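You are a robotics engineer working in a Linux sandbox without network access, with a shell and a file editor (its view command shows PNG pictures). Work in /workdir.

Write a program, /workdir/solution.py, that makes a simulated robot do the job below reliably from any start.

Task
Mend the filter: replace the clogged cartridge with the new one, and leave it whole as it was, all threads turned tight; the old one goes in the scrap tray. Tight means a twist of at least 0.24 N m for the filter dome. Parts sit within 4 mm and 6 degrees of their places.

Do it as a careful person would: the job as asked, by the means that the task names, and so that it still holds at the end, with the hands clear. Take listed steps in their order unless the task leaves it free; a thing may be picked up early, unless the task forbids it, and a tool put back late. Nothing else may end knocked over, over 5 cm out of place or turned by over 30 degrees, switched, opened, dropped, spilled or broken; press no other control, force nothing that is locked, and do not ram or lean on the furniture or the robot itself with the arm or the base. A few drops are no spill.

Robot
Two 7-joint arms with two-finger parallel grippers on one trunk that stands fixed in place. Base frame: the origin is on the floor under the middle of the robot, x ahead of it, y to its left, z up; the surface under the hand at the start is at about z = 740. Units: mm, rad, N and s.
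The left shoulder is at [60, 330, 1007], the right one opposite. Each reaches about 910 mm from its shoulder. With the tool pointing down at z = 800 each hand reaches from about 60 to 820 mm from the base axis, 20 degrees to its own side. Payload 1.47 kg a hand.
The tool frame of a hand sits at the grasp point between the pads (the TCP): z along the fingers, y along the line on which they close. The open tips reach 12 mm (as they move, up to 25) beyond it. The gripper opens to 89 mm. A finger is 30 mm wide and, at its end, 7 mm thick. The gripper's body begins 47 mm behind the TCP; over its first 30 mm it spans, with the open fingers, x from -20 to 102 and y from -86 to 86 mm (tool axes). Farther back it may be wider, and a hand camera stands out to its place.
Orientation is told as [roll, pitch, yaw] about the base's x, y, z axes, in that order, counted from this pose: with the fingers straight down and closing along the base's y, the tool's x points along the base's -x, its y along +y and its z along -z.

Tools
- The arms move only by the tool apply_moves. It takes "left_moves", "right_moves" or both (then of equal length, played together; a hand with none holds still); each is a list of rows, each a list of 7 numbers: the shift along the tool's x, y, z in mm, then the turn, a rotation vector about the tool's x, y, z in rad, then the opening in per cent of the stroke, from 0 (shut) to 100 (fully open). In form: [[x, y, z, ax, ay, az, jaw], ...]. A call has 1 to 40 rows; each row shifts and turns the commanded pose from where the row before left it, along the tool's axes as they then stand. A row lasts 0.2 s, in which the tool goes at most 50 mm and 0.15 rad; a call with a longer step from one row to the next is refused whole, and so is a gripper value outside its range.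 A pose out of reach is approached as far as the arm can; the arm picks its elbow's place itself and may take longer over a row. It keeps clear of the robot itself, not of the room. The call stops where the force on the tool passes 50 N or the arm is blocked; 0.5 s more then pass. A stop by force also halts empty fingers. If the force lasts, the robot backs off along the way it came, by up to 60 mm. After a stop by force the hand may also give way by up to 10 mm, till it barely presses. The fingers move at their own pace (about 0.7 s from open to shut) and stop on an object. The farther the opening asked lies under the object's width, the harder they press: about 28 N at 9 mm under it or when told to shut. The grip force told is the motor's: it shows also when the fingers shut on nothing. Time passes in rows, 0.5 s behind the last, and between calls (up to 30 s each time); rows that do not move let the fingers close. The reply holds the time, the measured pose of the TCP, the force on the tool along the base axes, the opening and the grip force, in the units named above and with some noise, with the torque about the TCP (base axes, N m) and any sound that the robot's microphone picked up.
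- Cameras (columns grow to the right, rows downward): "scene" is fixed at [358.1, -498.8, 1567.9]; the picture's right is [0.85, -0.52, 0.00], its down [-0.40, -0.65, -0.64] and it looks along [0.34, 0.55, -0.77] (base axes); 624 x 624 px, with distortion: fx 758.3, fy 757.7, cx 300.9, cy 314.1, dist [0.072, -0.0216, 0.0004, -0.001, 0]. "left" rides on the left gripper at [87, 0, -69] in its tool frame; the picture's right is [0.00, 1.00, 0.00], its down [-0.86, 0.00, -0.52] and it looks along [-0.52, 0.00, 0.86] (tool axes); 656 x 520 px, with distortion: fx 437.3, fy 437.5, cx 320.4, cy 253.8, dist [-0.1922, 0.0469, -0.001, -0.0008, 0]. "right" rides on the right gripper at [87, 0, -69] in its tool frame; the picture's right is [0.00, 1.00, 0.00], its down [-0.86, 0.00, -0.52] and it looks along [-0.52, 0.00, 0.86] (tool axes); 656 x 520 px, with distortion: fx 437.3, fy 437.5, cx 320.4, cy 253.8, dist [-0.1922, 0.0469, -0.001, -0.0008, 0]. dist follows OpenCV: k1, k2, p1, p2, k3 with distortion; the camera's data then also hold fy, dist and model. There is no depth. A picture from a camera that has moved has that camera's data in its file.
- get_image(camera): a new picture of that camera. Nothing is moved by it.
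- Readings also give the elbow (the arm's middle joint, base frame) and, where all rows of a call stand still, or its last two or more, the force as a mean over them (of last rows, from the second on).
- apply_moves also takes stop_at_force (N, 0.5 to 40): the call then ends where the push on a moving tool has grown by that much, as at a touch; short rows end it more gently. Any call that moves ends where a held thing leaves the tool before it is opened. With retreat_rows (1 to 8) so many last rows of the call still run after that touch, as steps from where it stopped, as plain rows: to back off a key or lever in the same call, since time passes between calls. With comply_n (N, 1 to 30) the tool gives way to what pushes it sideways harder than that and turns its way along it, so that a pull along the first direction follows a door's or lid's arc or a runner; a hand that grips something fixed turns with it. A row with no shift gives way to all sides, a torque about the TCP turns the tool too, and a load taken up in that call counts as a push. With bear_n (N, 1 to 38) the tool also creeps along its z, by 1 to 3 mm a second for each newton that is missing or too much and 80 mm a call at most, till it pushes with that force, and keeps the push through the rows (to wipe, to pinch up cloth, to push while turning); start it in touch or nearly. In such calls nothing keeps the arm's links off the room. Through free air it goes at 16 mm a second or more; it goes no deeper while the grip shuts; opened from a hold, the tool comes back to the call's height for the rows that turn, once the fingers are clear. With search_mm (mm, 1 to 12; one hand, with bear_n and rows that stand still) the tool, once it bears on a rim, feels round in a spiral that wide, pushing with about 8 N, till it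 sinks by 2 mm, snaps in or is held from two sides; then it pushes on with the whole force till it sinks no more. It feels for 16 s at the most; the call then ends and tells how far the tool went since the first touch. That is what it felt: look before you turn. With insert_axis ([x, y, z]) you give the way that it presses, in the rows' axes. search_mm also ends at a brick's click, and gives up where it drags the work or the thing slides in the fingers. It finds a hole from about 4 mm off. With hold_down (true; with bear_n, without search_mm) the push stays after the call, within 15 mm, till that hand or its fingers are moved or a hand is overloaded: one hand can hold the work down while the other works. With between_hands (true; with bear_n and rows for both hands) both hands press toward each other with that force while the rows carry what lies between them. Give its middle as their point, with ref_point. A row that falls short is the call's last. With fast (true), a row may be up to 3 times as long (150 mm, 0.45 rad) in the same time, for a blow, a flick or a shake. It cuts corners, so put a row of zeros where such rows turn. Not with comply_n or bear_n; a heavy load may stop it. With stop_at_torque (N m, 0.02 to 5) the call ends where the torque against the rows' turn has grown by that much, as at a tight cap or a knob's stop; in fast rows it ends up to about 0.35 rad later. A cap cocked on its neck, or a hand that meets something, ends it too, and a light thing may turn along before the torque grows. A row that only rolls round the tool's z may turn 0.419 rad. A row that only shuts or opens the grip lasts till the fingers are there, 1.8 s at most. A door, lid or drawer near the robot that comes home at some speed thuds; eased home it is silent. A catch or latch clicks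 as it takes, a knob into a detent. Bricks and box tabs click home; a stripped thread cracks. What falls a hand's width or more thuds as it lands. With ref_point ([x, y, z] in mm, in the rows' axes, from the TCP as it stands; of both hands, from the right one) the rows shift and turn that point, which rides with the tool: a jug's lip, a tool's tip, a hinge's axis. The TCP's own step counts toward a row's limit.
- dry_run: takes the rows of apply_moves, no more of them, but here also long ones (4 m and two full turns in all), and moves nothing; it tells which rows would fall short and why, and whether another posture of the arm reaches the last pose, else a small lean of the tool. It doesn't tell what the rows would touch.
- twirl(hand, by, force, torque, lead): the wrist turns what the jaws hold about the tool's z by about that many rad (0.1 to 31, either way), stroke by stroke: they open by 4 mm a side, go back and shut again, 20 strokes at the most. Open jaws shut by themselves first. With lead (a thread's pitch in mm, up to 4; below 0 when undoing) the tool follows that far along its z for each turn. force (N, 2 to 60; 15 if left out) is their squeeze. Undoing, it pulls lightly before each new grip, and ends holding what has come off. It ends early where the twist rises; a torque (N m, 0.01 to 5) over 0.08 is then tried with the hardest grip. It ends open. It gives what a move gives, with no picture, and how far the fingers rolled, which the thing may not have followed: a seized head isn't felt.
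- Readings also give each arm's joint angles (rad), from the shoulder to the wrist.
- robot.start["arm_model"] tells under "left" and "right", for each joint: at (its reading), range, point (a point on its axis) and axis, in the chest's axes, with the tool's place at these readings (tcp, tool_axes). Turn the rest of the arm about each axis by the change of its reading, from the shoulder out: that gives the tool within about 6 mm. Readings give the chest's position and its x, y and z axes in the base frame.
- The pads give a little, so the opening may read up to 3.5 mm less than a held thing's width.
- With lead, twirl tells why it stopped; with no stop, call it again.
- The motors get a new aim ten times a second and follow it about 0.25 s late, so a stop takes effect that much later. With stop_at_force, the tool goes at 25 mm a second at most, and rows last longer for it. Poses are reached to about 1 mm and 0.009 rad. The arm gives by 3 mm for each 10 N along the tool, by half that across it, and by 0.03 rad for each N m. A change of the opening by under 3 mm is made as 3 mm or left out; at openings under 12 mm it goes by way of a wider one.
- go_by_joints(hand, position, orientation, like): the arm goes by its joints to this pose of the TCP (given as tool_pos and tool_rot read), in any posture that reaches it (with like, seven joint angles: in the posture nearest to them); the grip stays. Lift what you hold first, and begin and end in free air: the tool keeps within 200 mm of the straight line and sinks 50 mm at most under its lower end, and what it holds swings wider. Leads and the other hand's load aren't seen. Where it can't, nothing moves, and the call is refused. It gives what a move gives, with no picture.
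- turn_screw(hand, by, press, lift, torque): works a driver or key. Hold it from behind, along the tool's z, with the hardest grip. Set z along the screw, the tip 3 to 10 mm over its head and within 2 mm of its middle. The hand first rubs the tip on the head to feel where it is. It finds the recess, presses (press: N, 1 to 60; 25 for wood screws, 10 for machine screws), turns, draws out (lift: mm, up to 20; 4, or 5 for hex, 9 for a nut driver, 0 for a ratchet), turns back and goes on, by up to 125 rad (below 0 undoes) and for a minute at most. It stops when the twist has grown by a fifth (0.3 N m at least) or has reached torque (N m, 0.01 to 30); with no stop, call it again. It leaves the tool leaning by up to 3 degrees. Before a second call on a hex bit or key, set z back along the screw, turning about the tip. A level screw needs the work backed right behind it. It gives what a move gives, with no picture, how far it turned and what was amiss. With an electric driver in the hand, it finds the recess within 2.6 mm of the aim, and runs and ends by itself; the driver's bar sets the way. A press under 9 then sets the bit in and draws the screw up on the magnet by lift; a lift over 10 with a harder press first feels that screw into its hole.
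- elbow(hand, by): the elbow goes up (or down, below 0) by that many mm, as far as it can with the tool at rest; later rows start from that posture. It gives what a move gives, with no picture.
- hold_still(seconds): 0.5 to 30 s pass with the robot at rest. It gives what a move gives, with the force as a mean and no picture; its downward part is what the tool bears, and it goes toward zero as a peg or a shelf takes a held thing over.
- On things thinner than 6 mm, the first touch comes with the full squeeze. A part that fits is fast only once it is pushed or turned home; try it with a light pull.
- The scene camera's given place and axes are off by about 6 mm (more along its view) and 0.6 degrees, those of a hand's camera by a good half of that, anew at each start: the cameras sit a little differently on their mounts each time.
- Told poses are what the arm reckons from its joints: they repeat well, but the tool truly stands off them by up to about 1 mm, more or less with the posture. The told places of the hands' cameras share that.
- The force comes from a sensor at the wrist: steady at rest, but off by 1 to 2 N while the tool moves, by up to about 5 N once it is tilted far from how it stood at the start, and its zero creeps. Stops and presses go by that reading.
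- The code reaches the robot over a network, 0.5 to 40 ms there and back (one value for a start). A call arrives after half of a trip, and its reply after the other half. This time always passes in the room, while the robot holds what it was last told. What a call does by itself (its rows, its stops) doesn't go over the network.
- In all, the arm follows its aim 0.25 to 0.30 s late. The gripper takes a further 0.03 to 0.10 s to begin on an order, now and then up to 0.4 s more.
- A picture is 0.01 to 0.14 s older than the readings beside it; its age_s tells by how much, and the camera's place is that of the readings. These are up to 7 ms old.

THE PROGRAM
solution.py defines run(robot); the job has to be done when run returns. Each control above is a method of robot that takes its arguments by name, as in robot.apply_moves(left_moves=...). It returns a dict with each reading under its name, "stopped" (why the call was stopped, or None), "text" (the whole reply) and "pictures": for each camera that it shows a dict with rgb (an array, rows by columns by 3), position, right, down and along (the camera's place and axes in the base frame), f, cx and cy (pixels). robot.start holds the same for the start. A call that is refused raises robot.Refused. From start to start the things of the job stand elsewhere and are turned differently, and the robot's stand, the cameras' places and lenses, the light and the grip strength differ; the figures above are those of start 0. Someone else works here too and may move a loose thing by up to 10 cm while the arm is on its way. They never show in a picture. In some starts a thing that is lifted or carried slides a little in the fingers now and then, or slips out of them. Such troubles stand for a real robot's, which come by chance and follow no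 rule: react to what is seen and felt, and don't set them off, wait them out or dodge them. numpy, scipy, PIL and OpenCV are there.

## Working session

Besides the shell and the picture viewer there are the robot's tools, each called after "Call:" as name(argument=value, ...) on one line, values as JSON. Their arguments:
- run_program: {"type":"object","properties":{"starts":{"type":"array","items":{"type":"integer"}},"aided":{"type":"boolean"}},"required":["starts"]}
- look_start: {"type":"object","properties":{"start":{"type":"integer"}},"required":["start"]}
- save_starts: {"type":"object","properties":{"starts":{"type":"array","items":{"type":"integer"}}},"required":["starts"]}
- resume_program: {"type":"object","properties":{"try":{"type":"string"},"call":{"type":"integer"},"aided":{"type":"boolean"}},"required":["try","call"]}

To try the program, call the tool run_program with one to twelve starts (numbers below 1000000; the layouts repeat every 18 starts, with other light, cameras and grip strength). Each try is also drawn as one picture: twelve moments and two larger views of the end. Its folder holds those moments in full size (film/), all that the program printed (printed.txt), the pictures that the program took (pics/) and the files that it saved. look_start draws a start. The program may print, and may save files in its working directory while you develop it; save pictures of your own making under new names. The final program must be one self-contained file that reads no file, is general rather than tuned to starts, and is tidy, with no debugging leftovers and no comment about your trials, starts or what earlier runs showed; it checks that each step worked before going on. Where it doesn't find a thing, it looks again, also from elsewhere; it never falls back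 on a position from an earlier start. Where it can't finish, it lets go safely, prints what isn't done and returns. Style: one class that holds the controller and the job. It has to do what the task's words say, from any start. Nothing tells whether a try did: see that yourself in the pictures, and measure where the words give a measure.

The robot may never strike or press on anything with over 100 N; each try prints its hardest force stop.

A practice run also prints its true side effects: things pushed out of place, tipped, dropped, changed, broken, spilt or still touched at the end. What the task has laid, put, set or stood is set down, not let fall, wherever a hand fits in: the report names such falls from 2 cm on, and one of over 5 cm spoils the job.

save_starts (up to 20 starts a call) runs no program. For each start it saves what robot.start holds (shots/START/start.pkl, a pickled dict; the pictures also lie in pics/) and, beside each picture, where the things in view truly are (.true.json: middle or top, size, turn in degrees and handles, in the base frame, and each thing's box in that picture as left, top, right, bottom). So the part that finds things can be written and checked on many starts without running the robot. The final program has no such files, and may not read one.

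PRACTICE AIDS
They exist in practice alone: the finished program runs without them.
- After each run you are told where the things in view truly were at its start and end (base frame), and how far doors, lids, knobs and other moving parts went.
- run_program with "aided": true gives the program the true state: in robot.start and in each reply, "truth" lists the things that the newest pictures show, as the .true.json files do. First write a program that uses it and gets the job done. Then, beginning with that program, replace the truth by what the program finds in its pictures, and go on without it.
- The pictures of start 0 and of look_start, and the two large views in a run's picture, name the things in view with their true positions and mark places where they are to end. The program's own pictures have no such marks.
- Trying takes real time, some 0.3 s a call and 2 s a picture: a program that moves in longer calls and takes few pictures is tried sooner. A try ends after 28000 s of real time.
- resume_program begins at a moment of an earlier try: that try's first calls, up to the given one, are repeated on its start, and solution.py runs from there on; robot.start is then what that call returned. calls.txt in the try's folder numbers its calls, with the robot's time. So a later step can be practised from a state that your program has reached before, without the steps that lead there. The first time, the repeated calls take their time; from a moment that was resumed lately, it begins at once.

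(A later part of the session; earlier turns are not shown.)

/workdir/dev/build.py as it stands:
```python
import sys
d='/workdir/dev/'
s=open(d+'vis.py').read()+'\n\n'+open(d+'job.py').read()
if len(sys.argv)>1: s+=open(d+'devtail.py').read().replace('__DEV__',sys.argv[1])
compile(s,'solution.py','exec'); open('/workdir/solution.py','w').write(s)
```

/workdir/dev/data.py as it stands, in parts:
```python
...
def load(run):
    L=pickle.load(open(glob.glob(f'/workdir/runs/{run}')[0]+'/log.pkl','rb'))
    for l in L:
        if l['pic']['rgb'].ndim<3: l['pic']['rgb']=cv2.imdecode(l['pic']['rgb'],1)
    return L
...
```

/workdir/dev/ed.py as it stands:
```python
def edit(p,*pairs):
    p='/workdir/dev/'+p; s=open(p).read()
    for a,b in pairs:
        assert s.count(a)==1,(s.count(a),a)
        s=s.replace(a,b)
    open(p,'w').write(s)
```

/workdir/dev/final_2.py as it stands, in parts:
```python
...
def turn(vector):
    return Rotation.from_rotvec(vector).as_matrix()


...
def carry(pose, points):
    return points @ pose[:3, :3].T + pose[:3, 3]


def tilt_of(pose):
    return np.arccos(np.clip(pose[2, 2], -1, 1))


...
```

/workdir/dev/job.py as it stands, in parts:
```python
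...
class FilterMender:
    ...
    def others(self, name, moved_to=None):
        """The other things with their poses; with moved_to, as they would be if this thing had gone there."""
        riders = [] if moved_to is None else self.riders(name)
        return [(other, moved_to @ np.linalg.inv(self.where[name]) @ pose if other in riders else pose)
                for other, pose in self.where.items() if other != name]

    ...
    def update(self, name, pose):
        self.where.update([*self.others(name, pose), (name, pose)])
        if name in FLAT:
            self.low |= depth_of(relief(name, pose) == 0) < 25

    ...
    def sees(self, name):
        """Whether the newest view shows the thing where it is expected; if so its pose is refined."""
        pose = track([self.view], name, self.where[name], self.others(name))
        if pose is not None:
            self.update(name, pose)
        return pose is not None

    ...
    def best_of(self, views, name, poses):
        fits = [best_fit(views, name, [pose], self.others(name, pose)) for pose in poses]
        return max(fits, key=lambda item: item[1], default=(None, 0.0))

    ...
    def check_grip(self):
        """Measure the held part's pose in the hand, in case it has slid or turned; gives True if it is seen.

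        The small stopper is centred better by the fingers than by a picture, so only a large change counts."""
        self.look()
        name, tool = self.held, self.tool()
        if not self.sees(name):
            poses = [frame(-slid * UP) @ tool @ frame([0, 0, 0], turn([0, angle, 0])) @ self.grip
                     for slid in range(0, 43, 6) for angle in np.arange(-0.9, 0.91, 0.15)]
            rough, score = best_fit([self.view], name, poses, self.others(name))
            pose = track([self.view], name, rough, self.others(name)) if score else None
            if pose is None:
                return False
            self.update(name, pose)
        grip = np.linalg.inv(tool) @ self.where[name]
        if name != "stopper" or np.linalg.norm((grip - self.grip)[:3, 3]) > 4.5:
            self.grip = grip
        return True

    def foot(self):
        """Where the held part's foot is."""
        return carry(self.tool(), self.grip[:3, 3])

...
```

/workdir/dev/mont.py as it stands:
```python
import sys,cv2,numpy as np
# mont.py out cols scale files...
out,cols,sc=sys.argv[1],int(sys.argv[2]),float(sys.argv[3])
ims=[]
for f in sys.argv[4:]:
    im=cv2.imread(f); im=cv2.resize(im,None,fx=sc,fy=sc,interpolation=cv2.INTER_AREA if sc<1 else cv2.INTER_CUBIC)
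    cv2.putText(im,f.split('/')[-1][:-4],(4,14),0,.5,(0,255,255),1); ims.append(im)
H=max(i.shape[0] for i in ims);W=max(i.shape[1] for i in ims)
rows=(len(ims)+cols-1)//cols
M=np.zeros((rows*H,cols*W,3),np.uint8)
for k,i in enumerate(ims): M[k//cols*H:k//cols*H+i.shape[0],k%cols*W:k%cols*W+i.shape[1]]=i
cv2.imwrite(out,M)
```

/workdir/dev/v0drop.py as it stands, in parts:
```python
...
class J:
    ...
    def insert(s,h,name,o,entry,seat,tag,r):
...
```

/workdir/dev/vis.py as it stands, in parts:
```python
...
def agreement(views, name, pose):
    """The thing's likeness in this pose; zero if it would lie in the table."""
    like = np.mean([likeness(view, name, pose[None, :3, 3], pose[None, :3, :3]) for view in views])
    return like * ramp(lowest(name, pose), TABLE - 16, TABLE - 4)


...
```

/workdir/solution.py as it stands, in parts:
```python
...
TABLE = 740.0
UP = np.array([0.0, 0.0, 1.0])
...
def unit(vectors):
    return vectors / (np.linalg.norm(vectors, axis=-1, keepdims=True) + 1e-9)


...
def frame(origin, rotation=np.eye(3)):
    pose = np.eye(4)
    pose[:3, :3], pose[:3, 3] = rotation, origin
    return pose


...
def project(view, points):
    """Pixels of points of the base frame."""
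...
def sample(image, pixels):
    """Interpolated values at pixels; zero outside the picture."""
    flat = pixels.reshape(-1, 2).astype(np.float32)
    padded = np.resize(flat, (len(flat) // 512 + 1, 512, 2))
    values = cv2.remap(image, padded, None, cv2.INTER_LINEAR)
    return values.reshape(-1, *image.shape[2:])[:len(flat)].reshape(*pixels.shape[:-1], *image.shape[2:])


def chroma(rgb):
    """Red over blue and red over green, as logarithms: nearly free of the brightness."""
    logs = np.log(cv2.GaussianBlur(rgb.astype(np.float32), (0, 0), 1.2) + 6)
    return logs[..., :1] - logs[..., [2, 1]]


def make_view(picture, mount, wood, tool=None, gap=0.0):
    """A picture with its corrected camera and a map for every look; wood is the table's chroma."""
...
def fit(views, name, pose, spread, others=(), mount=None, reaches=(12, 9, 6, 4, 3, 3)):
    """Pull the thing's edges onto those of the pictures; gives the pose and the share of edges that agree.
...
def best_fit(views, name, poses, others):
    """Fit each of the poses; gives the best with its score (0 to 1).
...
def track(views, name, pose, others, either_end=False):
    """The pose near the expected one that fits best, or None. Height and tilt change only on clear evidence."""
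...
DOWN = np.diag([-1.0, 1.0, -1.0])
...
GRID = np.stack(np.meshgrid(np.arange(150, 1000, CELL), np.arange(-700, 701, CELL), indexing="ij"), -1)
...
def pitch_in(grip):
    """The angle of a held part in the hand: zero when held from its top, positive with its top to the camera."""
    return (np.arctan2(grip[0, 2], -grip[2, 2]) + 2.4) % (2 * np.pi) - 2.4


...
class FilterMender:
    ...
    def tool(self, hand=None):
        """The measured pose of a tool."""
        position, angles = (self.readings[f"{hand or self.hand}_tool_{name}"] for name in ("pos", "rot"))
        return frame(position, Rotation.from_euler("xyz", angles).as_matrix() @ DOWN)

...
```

```bash
cd /workdir && cat > dev/g1.py <<'EOF'
# offline in-hand measurement from an unaided run's pictures
import sys, json, cv2, numpy as np, glob, time
sys.path.insert(0,'/workdir')
import importlib
S=importlib.import_module('solution')
from solution import *
def pic(run,n,cam='left'):
    p=json.load(open(f'/workdir/runs/{run}/pics/{n:03d}_{cam}.json')); p['rgb']=cv2.imread(f'/workdir/runs/{run}/pics/{n:03d}_{cam}.png')[:,:,::-1].copy(); return p
a=np.array([-0.52,0,0.86]); a=unit(a); r=np.array([0,1.,0]); d=np.cross(a,r)
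CAM=frame([87,0,-69],np.transpose([r,d,a]))
def tool_of(p): return frame(p['position'],np.transpose([p[k] for k in ('right','down','along')]))@np.linalg.inv(CAM)
def wood_of(run):
    p=pic(run,0); v=make_view(p,np.eye(4),0,tool_of(p),88.8)
    px=project(v,np.dstack([GRID,np.full(GRID.shape[:2],TABLE)])[36:110,70:210]); sh=px[sample(v['clear'],px)>0.9]
    return np.median(sample(chroma(p['rgb']),sh),0)
def calib(run,ns,xy,wood):
    vs=[make_view(pic(run,n),np.eye(4),wood,tool_of(pic(run,n)),88.8) for n in ns]; m=np.eye(4)
    pose,share=fit(vs,'dome',frame([*xy,764]),(20,0.3,0.002,1e-4),mount=m,reaches=(45,40,32,25,20,16,12,9,6,4,3,3))
    return m,share
if __name__=='__main__':
    run='040_start121'; wood=wood_of(run); m,sh=calib(run,(16,18,21,23),(692,161),wood); print('calib',sh,m[:3,3].round(1))
    for n in (166,170,179,186,194,248,251):
        p=pic(run,n); tool=tool_of(p); v=make_view(p,m,wood,tool,50.5)
        grip=frame([0,0,80],DOWN)
        t=track([v],'cage',tool@grip,[])
        print(n,'track from nominal:',None if t is None else (np.linalg.inv(tool)@t)[:3,3].round(1))
        for slid in range(0,55,6):
            g=frame(-slid*UP)@tool@grip
            pose,score=best_fit([v],'cage',[g],[])
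            t=track([v],'cage',g,[])
            f=lambda q: None if q is None else ((np.linalg.inv(tool)@q)[:3,3].round(1).tolist(),round(pitch_in(np.linalg.inv(tool)@q),2))
            print('  ',slid,f(pose),round(score,2),'| track',f(t), None if t is None else round(best_fit([v],'cage',[t],[])[1],2))
EOF
python3 dev/g1.py
```

```text
calib 0.6788481696489078 [-1.3  2.1  0.2]
166 track from nominal: [ 1.5  0.3 83.8]
   0 ([0.2, 0.3, 75.0], np.float64(0.04)) 0.12 | track ([1.5, 0.3, 83.8], np.float64(0.01)) 0.11
   6 ([2.9, 0.5, 83.8], np.float64(-0.01)) 0.13 | track None None
   12 ([0.5, 0.2, 90.3], np.float64(0.03)) 0.12 | track ([0.7, 0.0, 92.0], np.float64(0.0)) 0.13
   18 ([-0.3, 0.4, 94.7], np.float64(0.02)) 0.12 | track None None
   24 ([-3.7, 0.6, 101.8], np.float64(0.08)) 0.2 | track ([1.1, 0.8, 116.0], np.float64(-0.0)) 0.45
   30 ([-1.8, 1.0, 106.2], np.float64(0.05)) 0.23 | track ([1.1, 0.7, 116.1], np.float64(-0.0)) 0.46
   36 ([1.1, 0.8, 116.1], np.float64(-0.0)) 0.46 | track ([1.0, 0.0, 116.0], np.float64(0.0)) 0.43
   42 ([1.1, 0.8, 116.3], np.float64(-0.0)) 0.44 | track ([1.1, 0.7, 116.1], np.float64(-0.0)) 0.46
   48 ([-2.2, 1.4, 126.4], np.float64(0.07)) 0.18 | track ([1.0, 0.8, 116.2], np.float64(-0.0)) 0.44
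   54 ([-4.8, 1.7, 134.7], np.float64(0.07)) 0.14 | track None None
170 track from nominal: None
   0 ([-0.2, -1.2, 80.4], np.float64(0.0)) 0.14 | track None None
   6 ([-1.1, -0.4, 82.3], np.float64(0.06)) 0.13 | track ([1.0, -0.3, 94.8], np.float64(0.0)) 0.15
   12 ([1.5, -0.3, 89.1], np.float64(0.04)) 0.12 | track ([1.0, -0.3, 94.8], np.float64(0.0)) 0.15
   18 ([-0.9, -0.1, 96.8], np.float64(0.02)) 0.08 | track ([1.0, -0.3, 94.8], np.float64(0.0)) 0.15
   24 ([-0.1, -0.7, 101.0], np.float64(0.04)) 0.11 | track ([0.5, -0.3, 117.8], np.float64(0.0)) 0.29
   30 ([-1.9, -1.2, 107.6], np.float64(0.04)) 0.14 | track ([0.5, -0.3, 117.9], np.float64(0.0)) 0.3
   36 ([0.4, -0.2, 117.6], np.float64(0.0)) 0.29 | track ([0.5, -0.3, 117.9], np.float64(0.0)) 0.3
   42 ([0.4, -0.2, 117.6], np.float64(0.0)) 0.31 | track ([0.5, -0.3, 117.9], np.float64(0.0)) 0.3
   48 ([-1.7, -0.3, 124.1], np.float64(0.04)) 0.2 | track ([0.5, -0.3, 117.9], np.float64(0.0)) 0.3
   54 ([-4.8, -1.4, 132.3], np.float64(0.08)) 0.19 | track None None
179 track from nominal: None
   0 ([-2.7, -1.4, 74.8], np.float64(0.07)) 0.14 | track None None
   6 ([-0.9, -0.0, 81.8], np.float64(0.06)) 0.12 | track None None
   12 ([0.9, -0.3, 90.5], np.float64(-0.01)) 0.12 | track None None
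   18 ([-1.6, -1.0, 96.5], np.float64(0.03)) 0.17 | track None None
   24 ([-3.9, -1.7, 101.7], np.float64(0.05)) 0.16 | track ([0.5, -0.3, 117.7], np.float64(0.0)) 0.42
   30 ([-1.8, 0.1, 108.0], np.float64(0.03)) 0.18 | track ([0.4, -0.3, 118.0], np.float64(0.0)) 0.42
   36 ([0.4, -0.4, 117.8], np.float64(0.0)) 0.41 | track ([0.4, -0.2, 118.1], np.float64(0.0)) 0.42
   42 ([0.3, -0.3, 117.8], np.float64(0.0)) 0.4 | track ([0.4, -0.3, 118.2], np.float64(0.0)) 0.41
   48 ([-1.0, -0.5, 123.7], np.float64(0.05)) 0.21 | track ([0.4, -0.2, 118.1], np.float64(0.0)) 0.42
   54 ([-0.2, -0.4, 132.0], np.float64(0.04)) 0.2 | track None None
186 track from nominal: [ 0.7 -0.3 87.3]
   0 ([0.7, -0.2, 78.6], np.float64(0.01)) 0.13 | track ([0.7, -0.3, 87.3], np.float64(0.0)) 0.13
   6 ([1.3, -0.2, 85.3], np.float64(0.01)) 0.12 | track None None
   12 ([1.2, -0.5, 91.2], np.float64(-0.01)) 0.11 | track ([0.9, -0.3, 92.0], np.float64(0.0)) 0.13
   18 ([-0.9, 0.2, 95.4], np.float64(0.03)) 0.16 | track ([1.0, -0.3, 107.9], np.float64(0.0)) 0.07
   24 ([-4.2, -0.4, 103.2], np.float64(0.08)) 0.19 | track ([0.5, -0.2, 117.9], np.float64(0.0)) 0.43
   30 ([1.2, -0.3, 108.6], np.float64(-0.0)) 0.33 | track ([0.4, -0.2, 118.0], np.float64(0.0)) 0.43
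   36 ([0.6, -0.0, 117.6], np.float64(0.0)) 0.42 | track ([0.4, -0.2, 118.1], np.float64(0.0)) 0.43
   42 ([0.5, -0.2, 117.8], np.float64(0.0)) 0.43 | track ([0.4, -0.2, 118.0], np.float64(0.0)) 0.43
   48 ([-2.0, 0.4, 124.9], np.float64(0.03)) 0.32 | track ([0.4, -0.2, 118.0], np.float64(0.0)) 0.43
   54 ([-3.0, 0.1, 128.9], np.float64(0.09)) 0.19 | track None None
194 track from nominal: None
   0 ([0.6, -0.5, 79.9], np.float64(-0.0)) 0.17 | track None None
   6 ([5.5, -1.1, 81.0], np.float64(0.03)) 0.08 | track ([1.1, -0.3, 86.0], np.float64(0.0)) 0.1
   12 ([1.1, -0.1, 90.6], np.float64(-0.03)) 0.1 | track ([0.8, -0.3, 92.0], np.float64(0.0)) 0.11
   18 ([-0.7, -0.3, 94.5], np.float64(0.04)) 0.11 | track ([1.0, -0.3, 108.1], np.float64(-0.0)) 0.09
   24 ([-4.1, -0.5, 101.4], np.float64(0.09)) 0.19 | track ([0.9, -0.3, 108.2], np.float64(-0.0)) 0.19
   30 ([2.8, -0.1, 109.7], np.float64(-0.03)) 0.34 | track ([0.5, -0.2, 117.7], np.float64(0.0)) 0.43
   36 ([0.5, -0.2, 117.6], np.float64(0.0)) 0.43 | track ([0.5, -0.2, 117.7], np.float64(0.0)) 0.43
   42 ([0.5, -0.1, 117.6], np.float64(0.0)) 0.42 | track ([0.5, -0.2, 117.7], np.float64(0.0)) 0.43
   48 ([-2.8, -0.6, 122.2], np.float64(0.05)) 0.27 | track ([0.5, -0.2, 117.7], np.float64(0.0)) 0.43
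   54 ([-4.5, -0.4, 132.7], np.float64(0.08)) 0.22 | track None None
248 track from nominal: [ 1.  -0.4 80.1]
   0 ([0.8, -0.2, 80.8], np.float64(-0.0)) 0.36 | track ([1.0, -0.4, 80.1], np.float64(0.0)) 0.37
   6 ([-0.2, -0.2, 82.7], np.float64(0.02)) 0.16 | track ([0.6, -0.4, 80.6], np.float64(-0.0)) 0.35
   12 ([-2.7, 0.3, 89.6], np.float64(0.07)) 0.18 | track ([0.6, -0.4, 80.6], np.float64(-0.0)) 0.35
   18 ([-4.1, 0.4, 93.3], np.float64(0.08)) 0.25 | track None None
   24 ([0.6, -0.2, 103.1], np.float64(-0.01)) 0.23 | track None None
   30 ([0.4, -0.2, 107.0], np.float64(0.02)) 0.18 | track None None
   36 ([-3.5, 0.7, 114.4], np.float64(0.05)) 0.15 | track None None
   42 ([-6.4, 0.5, 120.2], np.float64(0.08)) 0.19 | track None None
   48 ([-0.9, 0.9, 129.0], np.float64(-0.01)) 0.23 | track None None
   54 ([-4.5, 0.8, 134.4], np.float64(0.06)) 0.11 | track None None
251 track from nominal: [ 1.  -0.4 80.1]
   0 ([1.0, -0.2, 81.0], np.float64(-0.01)) 0.31 | track ([1.0, -0.4, 80.1], np.float64(0.0)) 0.32
   6 ([-0.5, -0.1, 85.1], np.float64(-0.01)) 0.24 | track ([0.3, -0.3, 83.2], np.float64(-0.02)) 0.31
   12 ([-2.2, 0.0, 88.9], np.float64(0.06)) 0.18 | track ([0.6, -0.4, 80.7], np.float64(-0.0)) 0.32
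   18 ([-1.4, -0.4, 95.7], np.float64(0.03)) 0.18 | track None None
   24 ([1.4, -0.5, 103.3], np.float64(-0.02)) 0.21 | track None None
   30 ([0.8, -0.4, 109.3], np.float64(-0.01)) 0.18 | track None None
   36 ([-2.8, 0.4, 117.2], np.float64(0.03)) 0.18 | track None None
   42 ([-1.7, -0.0, 121.0], np.float64(0.04)) 0.14 | track None None
   48 ([0.5, -0.6, 128.7], np.float64(-0.02)) 0.15 | track None None
   54 ([-4.6, -0.4, 136.6], np.float64(0.05)) 0.15 | track None None
```

```bash
cd /workdir && ls runs/040_start120/pics/*right.png | xargs -n1 basename | tr '\n' ' '; python3 dev/mont.py v/a.png 5 0.5 $(ls runs/040_start120/pics/*right.png | tail -10)
```

```text
000_right.png 003_right.png 005_right.png 008_right.png 010_right.png 079_right.png 109_right.png 111_right.png 118_right.png 122_right.png 128_right.png 
```

View /workdir/v/a.png

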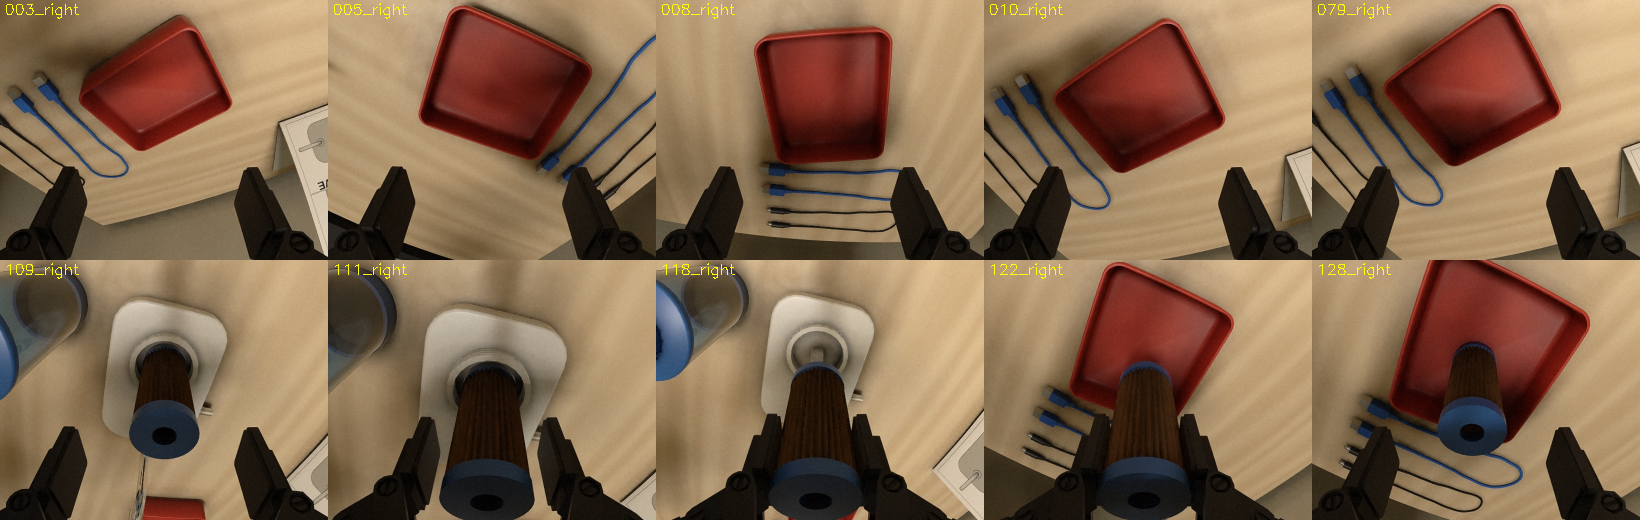

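```bash
cd /workdir/dev && cp job.py job_c8.py && python3 - <<'EOF'
from ed import edit
edit('job.py',("""        name, tool = self.held, self.tool()
        if not self.sees(name):
            poses = [frame(-slid * UP) @ tool @ frame([0, 0, 0], turn([0, angle, 0])) @ self.grip
                     for slid in range(0, 43, 6) for angle in np.arange(-0.9, 0.91, 0.15)]
            rough, score = best_fit([self.view], name, poses, self.others(name))
            pose = track([self.view], name, rough, self.others(name)) if score else None
            if pose is None:
                return False
            self.update(name, pose)
""","""        name, tool, views = self.held, self.tool(), [self.view]
        seen = self.sees(name)
        to_beat = self.best_of(views, name, [self.where[name]])[1] + 0.08 if seen else 0
        if to_beat < 0.36:
            poses = [frame(-slid * UP) @ tool @ frame([0, 0, 0], turn([0, angle, 0])) @ self.grip
                     for slid in range(0, 49, 6) for angle in np.arange(-0.9, 0.91, 0.15)]
            rough, score = self.best_of(views, name, poses)
            pose = track(views, name, rough, self.others(name, rough)) if score > to_beat else None
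            if pose is not None:
                self.update(name, pose)
            elif not seen:
                return False
"""),
("""        The small stopper is centred better by the fingers than by a picture, so only a large change counts.\"\"\"
""","""        A weak match may be a false one on the cage's repeating lattice, so other poses are tried against it.
        The small stopper is centred better by the fingers than by a picture, so only a large change counts.\"\"\"
"""))
EOF
cd /workdir && python3 dev/build.py && cat > dev/g2.py <<'EOF'
# offline check_grip on every picture of unaided runs in which a part seems to be held
import sys; sys.path.insert(0,'/workdir/dev')
from g1 import *
import importlib.util, re, os
from multiprocessing import Pool
def load(path):
    sp=importlib.util.spec_from_file_location('m',path); m=importlib.util.module_from_spec(sp); sp.loader.exec_module(m); return m
OLD=load('/workdir/dev/final_2.py')
XY={106:(566,-18),107:(549,-22),108:(615,83),109:(493,-61),110:(597,128),111:(545,83),112:(687,61),113:(682,114),114:(575,73),115:(578,-19),116:(589,-3),117:(735,220),
118:(568,70),119:(564,1),120:(512,74),121:(692,161),122:(686,114),123:(666,32),124:(566,-18),125:(549,-22),126:(615,83),127:(493,-61),128:(597,128),129:(545,83)}
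def fake(cls,name,h,w,tool,view):
    j=cls.__new__(cls); j.held=name; j.width=w; j.grip=frame([0,0,h],DOWN); j.view=view; j.where={name:tool@j.grip}
    if name=='cage': j.where['stopper']=j.where['cage']@frame(85*UP)
    j.look=lambda:None; j.tool=lambda:tool; return j
def one(s):
    run=glob.glob(f'/workdir/runs/0[34][90]_start{s}')[0].split('/')[-1]
    ns=sorted(int(os.path.basename(f)[:3]) for f in glob.glob(f'/workdir/runs/{run}/pics/*_left.png'))
    wood=wood_of(run); m,sh=calib(run,ns[1:5],XY[s],wood); out=[f'{run} calib {sh:.2f}']
    for n in ns[5:]:
        p=pic(run,n); tool=tool_of(p)
        for name,h,w in (('dome',157.6,37.6),('cage',80,50.5),('new cartridge',78,41)):
            v=make_view(p,m,wood,tool,w)
            # fingers shut at this width?
            px=project(v,carry(tool,np.array([(x,sd*(w/2+4),z) for sd in(-1,1) for x in (10,14) for z in (0,8,14)],float)))
            if np.median(sample(p['rgb'].astype(np.float32).mean(2),px))>45: continue
            px=project(v,carry(tool,np.array([(15,sd*(w/2+20),18) for sd in(-1,1)],float)))
            best=max(best_fit([v],name,[frame(-k*UP)@tool@frame([0,0,h],DOWN)],[])[1] for k in range(0,49,6))
            if best<0.24 or tilt_of(tool@frame([0,0,0],DOWN))>0.6: continue
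            r=[]
            for cls in (OLD.FilterMender,FilterMender):
                j=fake(cls,name,h,w,tool,v); t=time.process_time(); ok=j.check_grip(); r.append((ok,(j.grip[:3,3]-[0,0,h]).round(1),round(pitch_in(j.grip),2),time.process_time()-t))
            diff=r[0][0]!=r[1][0] or np.abs(r[0][1]-r[1][1]).max()>0.5
            out.append(f"{'DIFF' if diff else 'same'} {s} {n} {name} best {best:.2f} old {r[0][0]} {r[0][1]} {r[0][2]} new {r[1][0]} {r[1][1]} {r[1][2]} t {r[0][3]:.1f} {r[1][3]:.1f}")
    return out
if __name__=='__main__':
    cv2.setNumThreads(1)
    with Pool(os.cpu_count()) as P:
        for o in P.imap(one,sorted(XY)): print('\n'.join(o),flush=True)
EOF
nproc; OMP_NUM_THREADS=1 OPENBLAS_NUM_THREADS=1 timeout 560 python3 dev/g2.py > v/g2.txt 2>&1; grep -c same v/g2.txt; grep -v same v/g2.txt | cut -c1-170 | head -70
```

```text
2
314
039_start106 calib 0.71
039_start107 calib 0.76
039_start108 calib 0.76
039_start109 calib 0.77
039_start110 calib 0.77
DIFF 110 165 cage best 0.31 old True [-0.3 -0.4 -0. ] -0.0 new True [ 0.5 -0.4 19.2] -0.01 t 0.2 2.7
039_start111 calib 0.73
039_start112 calib 0.74
039_start113 calib 0.67
039_start114 calib 0.73
039_start115 calib 0.74
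039_start116 calib 0.68
039_start117 calib 0.71
DIFF 117 169 cage best 0.25 old True [-0.   0.4  0. ] 0.0 new True [-28.7  -2.8  29.6] 0.43 t 0.2 2.4
040_start118 calib 0.70
040_start119 calib 0.70
040_start120 calib 0.69
040_start121 calib 0.68
DIFF 121 166 cage best 0.46 old True [1.4 0.3 3.9] 0.01 new True [ 1.2  0.8 35.9] -0.0 t 0.2 2.5
DIFF 121 179 cage best 0.41 old True [ 1.  -0.3  7. ] -0.0 new True [ 0.4 -0.3 37.8] 0.0 t 0.2 2.5
DIFF 121 186 cage best 0.43 old True [ 0.7 -0.3  7.5] 0.0 new True [ 0.4 -0.1 37.8] 0.0 t 0.2 2.5
DIFF 121 194 cage best 0.43 old True [ 0.9 -0.3  7. ] 0.0 new True [ 0.6 -0.1 37.4] 0.0 t 0.2 2.4
040_start122 calib 0.62
DIFF 122 77 cage best 0.36 old True [ -1.4   0.5 -11.8] 0.01 new True [-2.2  1.1 40.3] 0.01 t 0.2 2.6
040_start123 calib 0.73
040_start124 calib 0.75
040_start125 calib 0.70
040_start126 calib 0.71
040_start127 calib 0.76
040_start128 calib 0.76
040_start129 calib 0.75
```

```bash
cd /workdir && python3 dev/mont.py v/a.png 3 0.7 runs/039_start110/pics/161_left.png runs/039_start117/pics/166_left.png $(ls runs/040_start122/pics/*_left.png | grep -B1 077 | head -1) runs/039_start110/pics/165_left.png runs/039_start117/pics/169_left.png runs/040_start122/pics/077_left.png; for k in dome cage "new cartridge"; do echo $k; grep " $k best" v/g2.txt | sed 's/.*best //' | awk '{print $1}' | sort -n | awk '{a[NR]=$1} END{print NR, a[1], a[int(NR*0.1)+1], a[int(NR/2)], a[NR]}'; done; grep cage v/g2.txt | grep -E " (110|117|122) " | cut -c1-150
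```

```text
dome
174 0.38 0.44 0.58 0.73
cage
98 0.24 0.28 0.32 0.47
new cartridge
49 0.45 0.50 0.54 0.62
same 110 71 cage best 0.28 old True [ 0.2 -0.6  0.1] 0.0 new True [ 0.2 -0.6  0.1] 0.0 t 0.2 0.2
same 110 75 cage best 0.31 old True [ 0.2 -0.6  0.1] 0.0 new True [ 0.2 -0.6  0.1] 0.0 t 0.2 0.2
same 110 161 cage best 0.34 old True [-0.3 -0.4 -0. ] -0.0 new True [-0.3 -0.4 -0. ] -0.0 t 0.2 0.2
DIFF 110 165 cage best 0.31 old True [-0.3 -0.4 -0. ] -0.0 new True [ 0.5 -0.4 19.2] -0.01 t 0.2 2.7
same 117 74 cage best 0.29 old True [ 0.4  0.6 -0. ] -0.0 new True [ 0.4  0.6 -0. ] -0.0 t 0.2 0.2
same 117 77 cage best 0.34 old True [ 0.4  0.5 -0. ] 0.0 new True [ 0.4  0.5 -0. ] 0.0 t 0.2 0.2
same 117 166 cage best 0.34 old True [-0.   0.4  0. ] 0.0 new True [-0.   0.4  0. ] 0.0 t 0.2 0.2
DIFF 117 169 cage best 0.25 old True [-0.   0.4  0. ] 0.0 new True [-28.7  -2.8  29.6] 0.43 t 0.2 2.4
same 122 74 cage best 0.32 old True [-2.2  1.  40.3] 0.01 new True [-2.2  1.1 40.3] 0.01 t 2.5 2.7
DIFF 122 77 cage best 0.36 old True [ -1.4   0.5 -11.8] 0.01 new True [-2.2  1.1 40.3] 0.01 t 0.2 2.6
same 122 167 cage best 0.30 old True [-0.1 -0.1  0.4] -0.01 new True [-0.1 -0.1  0.4] -0.01 t 0.2 0.2
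same 122 170 cage best 0.26 old True [0.  0.1 0. ] -0.01 new True [0.  0.1 0. ] -0.01 t 0.2 0.2
```

View /workdir/v/a.png

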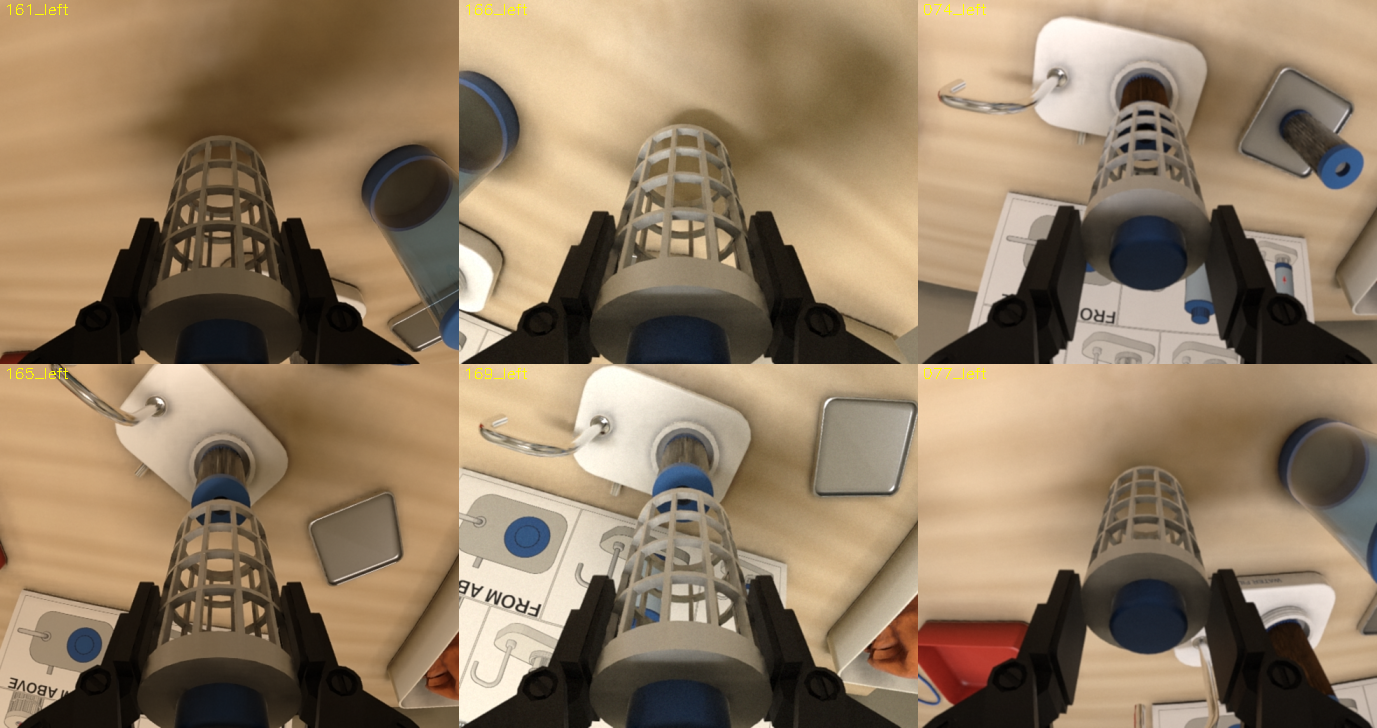

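```bash
cd /workdir && cat > dev/g3.py <<'EOF'
import sys,re; sys.path.insert(0,'/workdir/dev')
from g2 import *
cases={}
for l in open('/workdir/v/g2.txt'):
    w=l.split()
    if w[0] in('same','DIFF') and w[3]=='cage': cases.setdefault(int(w[1]),[]).append(int(w[2]))
def one(s):
    run=glob.glob(f'/workdir/runs/0[34][90]_start{s}')[0].split('/')[-1]
    ns=sorted(int(os.path.basename(f)[:3]) for f in glob.glob(f'/workdir/runs/{run}/pics/*_left.png'))
    wood=wood_of(run); m,sh=calib(run,ns[1:5],XY[s],wood); out=[]
    for n in cases[s]:
        p=pic(run,n); tool=tool_of(p); v=make_view(p,m,wood,tool,50.5); res=[]
        for slid in range(0,49,8):
            g=frame(-slid*UP)@tool@frame([0,0,80],DOWN)
            q=track([v],'cage',g,[('stopper',g@frame(85*UP))])
            if q is None: continue
            sh=fit([v],'cage',q,(1,1,.001,.001),[('stopper',q@frame(85*UP))],reaches=(3,))[1]
            st=q@frame(85*UP)
            res.append((round((np.linalg.inv(tool)@q)[2,3]-80),round(sh,2),round(agreement([v],'cage',q),2),round(agreement([v],'stopper',st),2),slid))
        u=[]
        for r in res:
            if all(abs(r[0]-x[0])>2 for x in u): u.append(r)
        out.append(f"{s} {n} "+'  '.join(f"{'*'*(r[4]==0)}{r[0]}:{r[1]}/{r[2]}/{r[3]}" for r in u))
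    return out
if __name__=='__main__':
    cv2.setNumThreads(1)
    with Pool(2) as P:
        for o in P.imap(one,sorted(cases)): print('\n'.join(o),flush=True)
EOF
OMP_NUM_THREADS=1 OPENBLAS_NUM_THREADS=1 timeout 560 python3 dev/g3.py > v/g3.txt 2>&1; cat v/g3.txt | cut -c1-120
```

```text
106 93 *0:0.64/0.65/0.56  13:0.39/0.53/0.36  22:0.48/0.77/0.17
106 96 *-1:0.62/0.75/0.55  32:0.42/0.54/0.0
106 160 *0:0.65/0.71/0.6
106 163 *0:0.57/0.68/0.56
107 72 *-2:0.73/0.58/0.57  17:0.48/0.68/0.27  24:0.45/0.71/0.15  40:0.43/0.54/0.0
107 75 *3:0.77/0.59/0.48  16:0.48/0.52/0.62  23:0.61/0.27/0.2  48:0.44/0.43/0.0
107 143 *-2:0.76/0.52/0.51  16:0.62/0.29/0.21  32:0.47/0.59/0.02  40:0.47/0.4/0.0
107 146 *-2:0.74/0.51/0.53  16:0.6/0.47/0.2  24:0.43/0.38/0.17  32:0.47/0.72/0.16  38:0.48/0.44/0.0
108 76 *0:0.61/0.55/0.49
108 79 *0:0.58/0.53/0.54  15:0.47/0.33/0.42
108 167 *0:0.68/0.57/0.49  32:0.46/0.41/0.17
108 170 *0:0.65/0.5/0.53  16:0.47/0.42/0.47  21:0.49/0.64/0.16
109 69 *0:0.74/0.65/0.54  19:0.66/0.55/0.2  41:0.51/0.48/0.0
109 73 *0:0.77/0.7/0.52  19:0.64/0.42/0.21  41:0.52/0.34/0.0
109 136 *0:0.74/0.72/0.43  20:0.65/0.47/0.19  42:0.52/0.48/0.0
110 71 *0:0.62/0.54/0.49  13:0.46/0.46/0.41
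110 75 *0:0.63/0.59/0.49  22:0.54/0.42/0.15  30:0.44/0.51/0.16  42:0.48/0.38/0.0
110 161 *0:0.73/0.54/0.53  7:0.5/0.6/0.55  19:0.64/0.41/0.15  40:0.43/0.35/0.0
110 165 *0:0.69/0.52/0.52  22:0.46/0.61/0.16  32:0.45/0.77/0.0  40:0.45/0.48/0.0
111 66 *0:0.71/0.52/0.45  32:0.5/0.77/0.0  40:0.45/0.45/0.0
111 70 *0:0.7/0.5/0.45
111 135 *2:0.68/0.5/0.41  29:0.43/0.53/0.02
111 138 *0:0.66/0.51/0.45  32:0.46/0.72/0.16
112 71 *0:0.72/0.49/0.31  19:0.53/0.69/0.15  25:0.47/0.71/0.17
112 75 *0:0.69/0.53/0.29
112 162 *0:0.65/0.57/0.29  16:0.44/0.43/0.25  24:0.45/0.66/0.15  32:0.46/0.38/0.0
112 165 *0:0.63/0.48/0.31  19:0.49/0.72/0.16  24:0.46/0.77/0.14  32:0.46/0.75/0.0
113 210 *0:0.67/0.57/0.47  16:0.44/0.37/0.44
113 213 *0:0.64/0.44/0.48  23:0.42/0.44/0.24
114 70 *0:0.72/0.53/0.52  21:0.52/0.52/0.17
114 73 *0:0.73/0.48/0.52  20:0.6/0.3/0.16
114 142 *0:0.71/0.5/0.47  24:0.46/0.55/0.41  32:0.49/0.5/0.17  40:0.5/0.47/0.0
114 145 *0:0.71/0.55/0.45  16:0.47/0.46/0.47  22:0.51/0.52/0.15  32:0.49/0.65/0.17  40:0.51/0.72/0.0
115 102 *7:0.69/0.57/0.51  26:0.56/0.45/0.19  32:0.43/0.51/0.17  40:0.45/0.68/0.17  48:0.47/0.46/0.0
115 105 *7:0.74/0.56/0.48
115 166 *0:0.7/0.64/0.44  26:0.47/0.51/0.15
115 170 *0:0.51/0.57/0.44
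116 71 *1:0.77/0.53/0.54  14:0.49/0.58/0.33  24:0.45/0.73/0.15
116 75 *1:0.7/0.63/0.54
116 145 *1:0.73/0.66/0.54  23:0.43/0.59/0.16  32:0.43/0.52/0.0
116 148 *0:0.65/0.58/0.52  14:0.43/0.63/0.37  22:0.47/0.72/0.15
117 74 *0:0.67/0.49/0.5  21:0.48/0.46/0.15  32:0.44/0.62/0.17
117 77 *0:0.63/0.61/0.5
117 166 *0:0.63/0.6/0.54  16:0.46/0.47/0.37  26:0.5/0.62/0.17  50:0.42/0.27/0.0
117 169 *0:0.64/0.41/0.54  24:0.47/0.5/0.26  32:0.48/0.59/0.17
118 72 *-1:0.68/0.58/0.49
118 75 *-1:0.69/0.65/0.48  18:0.52/0.33/0.21  32:0.45/0.56/0.0
118 144 *0:0.7/0.66/0.51  32:0.47/0.57/0.0
118 147 *0:0.6/0.56/0.53  18:0.51/0.59/0.36  32:0.47/0.62/0.17
119 74 *0:0.75/0.55/0.45  19:0.45/0.67/0.17
119 77 *0:0.66/0.61/0.44  19:0.49/0.6/0.17
119 149 *1:0.74/0.62/0.44  20:0.52/0.54/0.17  24:0.45/0.55/0.16  43:0.43/0.33/0.0
119 152 *1:0.72/0.56/0.44  14:0.48/0.52/0.33  24:0.45/0.55/0.16  42:0.42/0.5/0.12
120 94 *1:0.67/0.64/0.44
120 97 *0:0.58/0.65/0.45
120 160 *0:0.66/0.54/0.44  22:0.48/0.39/0.16
120 163 *0:0.66/0.51/0.44  21:0.52/0.49/0.16  41:0.45/0.49/0.0
121 69 *1:0.72/0.56/0.59  18:0.44/0.44/0.38  22:0.51/0.51/0.15
121 73 *0:0.67/0.68/0.42  18:0.49/0.52/0.35  24:0.47/0.56/0.15  32:0.46/0.57/0.0
121 166 *4:0.5/0.34/0.12  16:0.48/0.51/0.22  25:0.5/0.65/0.31  36:0.7/0.69/0.4
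121 170 15:0.53/0.3/0.15  38:0.65/0.5/0.41
121 179 *7:0.46/0.29/0.13  16:0.49/0.43/0.21  24:0.42/0.36/0.4  38:0.69/0.65/0.41
121 186 *7:0.55/0.32/0.21  16:0.52/0.36/0.19  28:0.6/0.67/0.33  38:0.69/0.65/0.41
121 194 *7:0.55/0.33/0.26  16:0.55/0.29/0.27  28:0.57/0.76/0.37  38:0.71/0.65/0.37
121 248 *0:0.61/0.59/0.32  28:0.45/0.7/0.0
121 251 *0:0.54/0.52/0.32
122 74 17:0.49/0.39/0.11  40:0.68/0.57/1.0
122 77 *-12:0.56/0.22/0.2  11:0.48/0.37/0.07  15:0.58/0.25/0.13  31:0.59/0.6/0.49  40:0.69/0.61/1.0
122 167 *0:0.66/0.57/0.54  19:0.47/0.48/0.16
122 170 *0:0.71/0.47/0.54  16:0.42/0.51/0.32
123 69 *0:0.6/0.58/0.44  14:0.45/0.54/0.26
123 73 *0:0.69/0.66/0.44  20:0.57/0.68/0.18
123 165 *1:0.78/0.63/0.44  16:0.46/0.5/0.3  20:0.61/0.68/0.18
123 168 *1:0.74/0.58/0.44
124 90 *1:0.61/0.55/0.44
124 94 *1:0.64/0.63/0.44  24:0.44/0.65/0.16  28:0.45/0.67/0.16
124 159 *0:0.6/0.63/0.44  18:0.53/0.51/0.16
124 162 *0:0.51/0.57/0.44  3:0.56/0.57/0.48  18:0.44/0.61/0.34  27:0.48/0.68/0.17
125 74 *0:0.69/0.54/0.54  21:0.44/0.58/0.27  40:0.42/0.46/0.0
125 77 *0:0.67/0.56/0.54  16:0.46/0.46/0.48
125 147 *0:0.68/0.55/0.49  19:0.52/0.48/0.5  24:0.46/0.43/0.31  36:0.46/0.42/0.0
125 150 *0:0.66/0.52/0.51  16:0.46/0.46/0.37  24:0.45/0.62/0.15
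126 70 *0:0.65/0.48/0.44  22:0.49/0.66/0.16  29:0.43/0.49/0.0
126 73 *0:0.62/0.49/0.44  8:0.44/0.6/0.45  16:0.44/0.39/0.29  32:0.45/0.45/0.01
126 162 *0:0.7/0.49/0.44  16:0.46/0.42/0.33
126 165 *0:0.72/0.5/0.44  16:0.47/0.49/0.32  21:0.5/0.66/0.16
127 101 *0:0.7/0.67/0.47  19:0.63/0.57/0.2  22:0.49/0.67/0.17
127 105 *0:0.7/0.69/0.49  20:0.59/0.46/0.2  42:0.49/0.46/0.0
127 169 *1:0.72/0.72/0.53  20:0.6/0.46/0.19  32:0.48/0.66/0.16
127 172 *1:0.77/0.69/0.52  19:0.55/0.51/0.21  24:0.55/0.65/0.17
128 73 *0:0.66/0.54/0.54
128 76 *0:0.64/0.56/0.54  19:0.65/0.5/0.16
128 162 *0:0.69/0.56/0.52  13:0.45/0.49/0.49  24:0.52/0.73/0.16  40:0.54/0.42/0.0
128 165 *0:0.68/0.51/0.53  13:0.49/0.54/0.49  24:0.49/0.69/0.16
129 66 *0:0.63/0.53/0.45  40:0.45/0.49/0.0
129 70 *0:0.68/0.52/0.45  19:0.63/0.52/0.17  40:0.45/0.39/0.0
129 139 *0:0.67/0.54/0.44  20:0.61/0.48/0.17  32:0.44/0.53/0.16  40:0.47/0.41/0.0
129 142 *1:0.67/0.54/0.44  7:0.51/0.54/0.52  24:0.43/0.71/0.16  32:0.46/0.74/0.16
```

```bash
cd /workdir/dev && cp job_c8.py job.py && python3 - <<'EOF'
from ed import edit
edit('job.py',("""            self.update(name, pose)
        grip = np.linalg.inv(tool) @ self.where[name]
        if name != "stopper" or""","""            self.update(name, pose)
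        if name == "cage":
            self.check_depth(name)
        grip = np.linalg.inv(tool) @ self.where[name]
        if name != "stopper" or"""),
("""    def foot(self):
""","""    def check_depth(self, name):
        \"\"\"A lattice matches a picture at many heights: take a lower one if the edges agree clearly better there.\"\"\"
        poses = [frame(-drop * UP) @ self.where[name] for drop in range(0, 55, 5)]
        fits = [fit([self.view], name, pose, (3, 4, 0.001, 0.001), self.others(name, pose), reaches=(7, 5, 4, 3, 3))
                for pose in poses]
        pose, share = max(fits, key=lambda item: item[1])
        if share > fits[0][1] + 0.08:
            self.update(name, pose)
            self.sees(name)

    def foot(self):
"""))
EOF
cd /workdir && python3 dev/build.py && cat > dev/g4.py <<'EOF'
import sys,re; sys.path.insert(0,'/workdir/dev')
from g2 import *
cases={}
for l in open('/workdir/v/g3.txt'):
    w=l.split(); c=[(float(x.split(':')[1].split('/')[0])+.06*(x[0]=='*'),int(x.split(':')[0].strip('*'))) for x in w[2:]]
    cases.setdefault(int(w[0]),[]).append((int(w[1]),max(c)[1]))
def one(s):
    run=glob.glob(f'/workdir/runs/0[34][90]_start{s}')[0].split('/')[-1]
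    ns=sorted(int(os.path.basename(f)[:3]) for f in glob.glob(f'/workdir/runs/{run}/pics/*_left.png'))
    wood=wood_of(run); m,sh=calib(run,ns[1:5],XY[s],wood); out=[]
    for n,true in cases[s]:
        p=pic(run,n); tool=tool_of(p); v=make_view(p,m,wood,tool,50.5)
        for off in ([0] if abs(true)<5 else range(0,max(true,1),4)) if sys.argv[1]=='a' else ([14,20] if n%2 else [11,24]):
            r=[]
            for cls in (OLD.FilterMender,FilterMender):
                j=fake(cls,'cage',80+(off if sys.argv[1]=='a' else true-off),50.5,tool,v); t=time.process_time(); ok=j.check_grip(); r.append((ok,round(j.grip[2,3]-80-true),round(time.process_time()-t,1)))
            out.append((s,n,true,off,r))
    return out
if __name__=='__main__':
    cv2.setNumThreads(1)
    with Pool(2) as P: R=sum(P.map(one,sorted(cases)),[])
    for k,nm in enumerate(('old','new')): print(nm,'wrong',sum(r[4][k][0] and abs(r[4][k][1])>3 for r in R),'unseen',sum(not r[4][k][0] for r in R),'of',len(R),'time',np.median([r[4][k][2] for r in R]))
    for r in R:
        if abs(r[4][1][1])>3 or not r[4][1][0]: print(r)
EOF
export OMP_NUM_THREADS=1 OPENBLAS_NUM_THREADS=1; timeout 280 python3 dev/g4.py a; timeout 290 python3 dev/g4.py b | head -40
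```

```text
old wrong 43 unseen 0 of 162 time 0.2
new wrong 12 unseen 0 of 162 time 0.4
(121, 166, 36, 4, [(True, -30, 0.2), (True, -30, 0.4)])
(121, 166, 36, 24, [(True, -11, 0.2), (True, -11, 0.4)])
(121, 170, 38, 12, [(True, -24, 0.2), (True, -24, 0.4)])
(122, 74, 40, 12, [(True, -23, 0.2), (True, -23, 0.4)])
(122, 74, 40, 28, [(True, -12, 0.2), (True, -12, 0.4)])
(122, 77, 40, 0, [(True, -52, 0.2), (True, -52, 0.4)])
(122, 77, 40, 4, [(True, -29, 0.2), (True, -29, 0.4)])
(122, 77, 40, 12, [(True, -25, 0.2), (True, -25, 0.4)])
(122, 77, 40, 16, [(True, -25, 0.2), (True, -25, 0.4)])
(122, 77, 40, 20, [(True, -9, 0.2), (True, -9, 0.4)])
(122, 77, 40, 24, [(True, -9, 0.2), (True, -9, 0.4)])
(122, 77, 40, 28, [(True, -9, 0.2), (True, -9, 0.4)])
old wrong 122 unseen 0 of 196 time 0.2
new wrong 68 unseen 0 of 196 time 0.4
(106, 96, -1, 24, [(True, -21, 0.2), (True, -21, 0.3)])
(106, 160, 0, 24, [(True, -22, 0.2), (True, -22, 0.3)])
(106, 163, 0, 14, [(True, -8, 0.2), (True, -8, 0.3)])
(107, 75, 3, 20, [(True, -30, 0.2), (True, -30, 0.3)])
(107, 143, -2, 14, [(True, -14, 0.2), (True, -14, 0.4)])
(107, 143, -2, 20, [(True, -31, 0.2), (True, -31, 0.4)])
(108, 167, 0, 14, [(True, -14, 0.2), (True, -14, 0.4)])
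(109, 73, 0, 20, [(True, -25, 0.2), (True, -25, 0.3)])
(110, 75, 0, 14, [(True, -7, 0.2), (True, -7, 0.4)])
(110, 75, 0, 20, [(True, -7, 0.2), (True, -7, 0.4)])
(110, 161, 0, 20, [(True, -8, 0.2), (True, -8, 0.4)])
(111, 66, 0, 24, [(True, -24, 0.2), (True, -24, 0.4)])
(111, 135, 2, 14, [(True, -10, 0.2), (True, -10, 0.4)])
(111, 138, 0, 24, [(True, -24, 0.2), (True, -24, 0.4)])
(112, 71, 0, 14, [(True, -18, 0.2), (True, -18, 0.4)])
(112, 71, 0, 20, [(True, -18, 0.2), (True, -18, 0.4)])
(112, 75, 0, 20, [(True, -20, 0.2), (True, -20, 0.4)])
(112, 165, 0, 14, [(True, -18, 0.2), (True, -18, 0.4)])
(112, 165, 0, 20, [(True, -20, 0.2), (True, -20, 0.4)])
(114, 70, 0, 24, [(True, -26, 0.2), (True, -26, 0.4)])
(114, 73, 0, 20, [(True, -30, 0.2), (True, -30, 0.3)])
(114, 142, 0, 11, [(True, -7, 0.2), (True, -7, 0.3)])
(114, 145, 0, 14, [(True, -14, 0.2), (True, -14, 0.4)])
(115, 102, 7, 11, [(True, -9, 0.2), (True, -9, 0.4)])
(115, 105, 7, 14, [(True, -14, 0.2), (True, -14, 0.4)])
(115, 105, 7, 20, [(True, -13, 0.2), (True, -13, 0.4)])
(116, 71, 1, 20, [(True, -23, 0.2), (True, -23, 0.4)])
(116, 145, 1, 14, [(True, -25, 0.2), (True, -25, 0.3)])
(116, 145, 1, 20, [(True, -20, 0.2), (True, -20, 0.3)])
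(117, 74, 0, 24, [(True, -26, 0.2), (True, -26, 0.3)])
(117, 77, 0, 14, [(True, -14, 0.2), (True, -14, 0.3)])
(117, 77, 0, 20, [(True, -19, 0.2), (True, -19, 0.3)])
(117, 166, 0, 24, [(True, -19, 0.2), (True, -19, 0.3)])
(117, 169, 0, 20, [(True, -10, 0.2), (True, -10, 0.3)])
(118, 72, -1, 11, [(True, -6, 0.2), (True, -6, 0.4)])
(118, 75, -1, 14, [(True, -14, 0.2), (True, -14, 0.3)])
(118, 75, -1, 20, [(True, -20, 0.2), (True, -20, 0.3)])
(118, 147, 0, 20, [(True, -13, 0.2), (True, -13, 0.3)])
```

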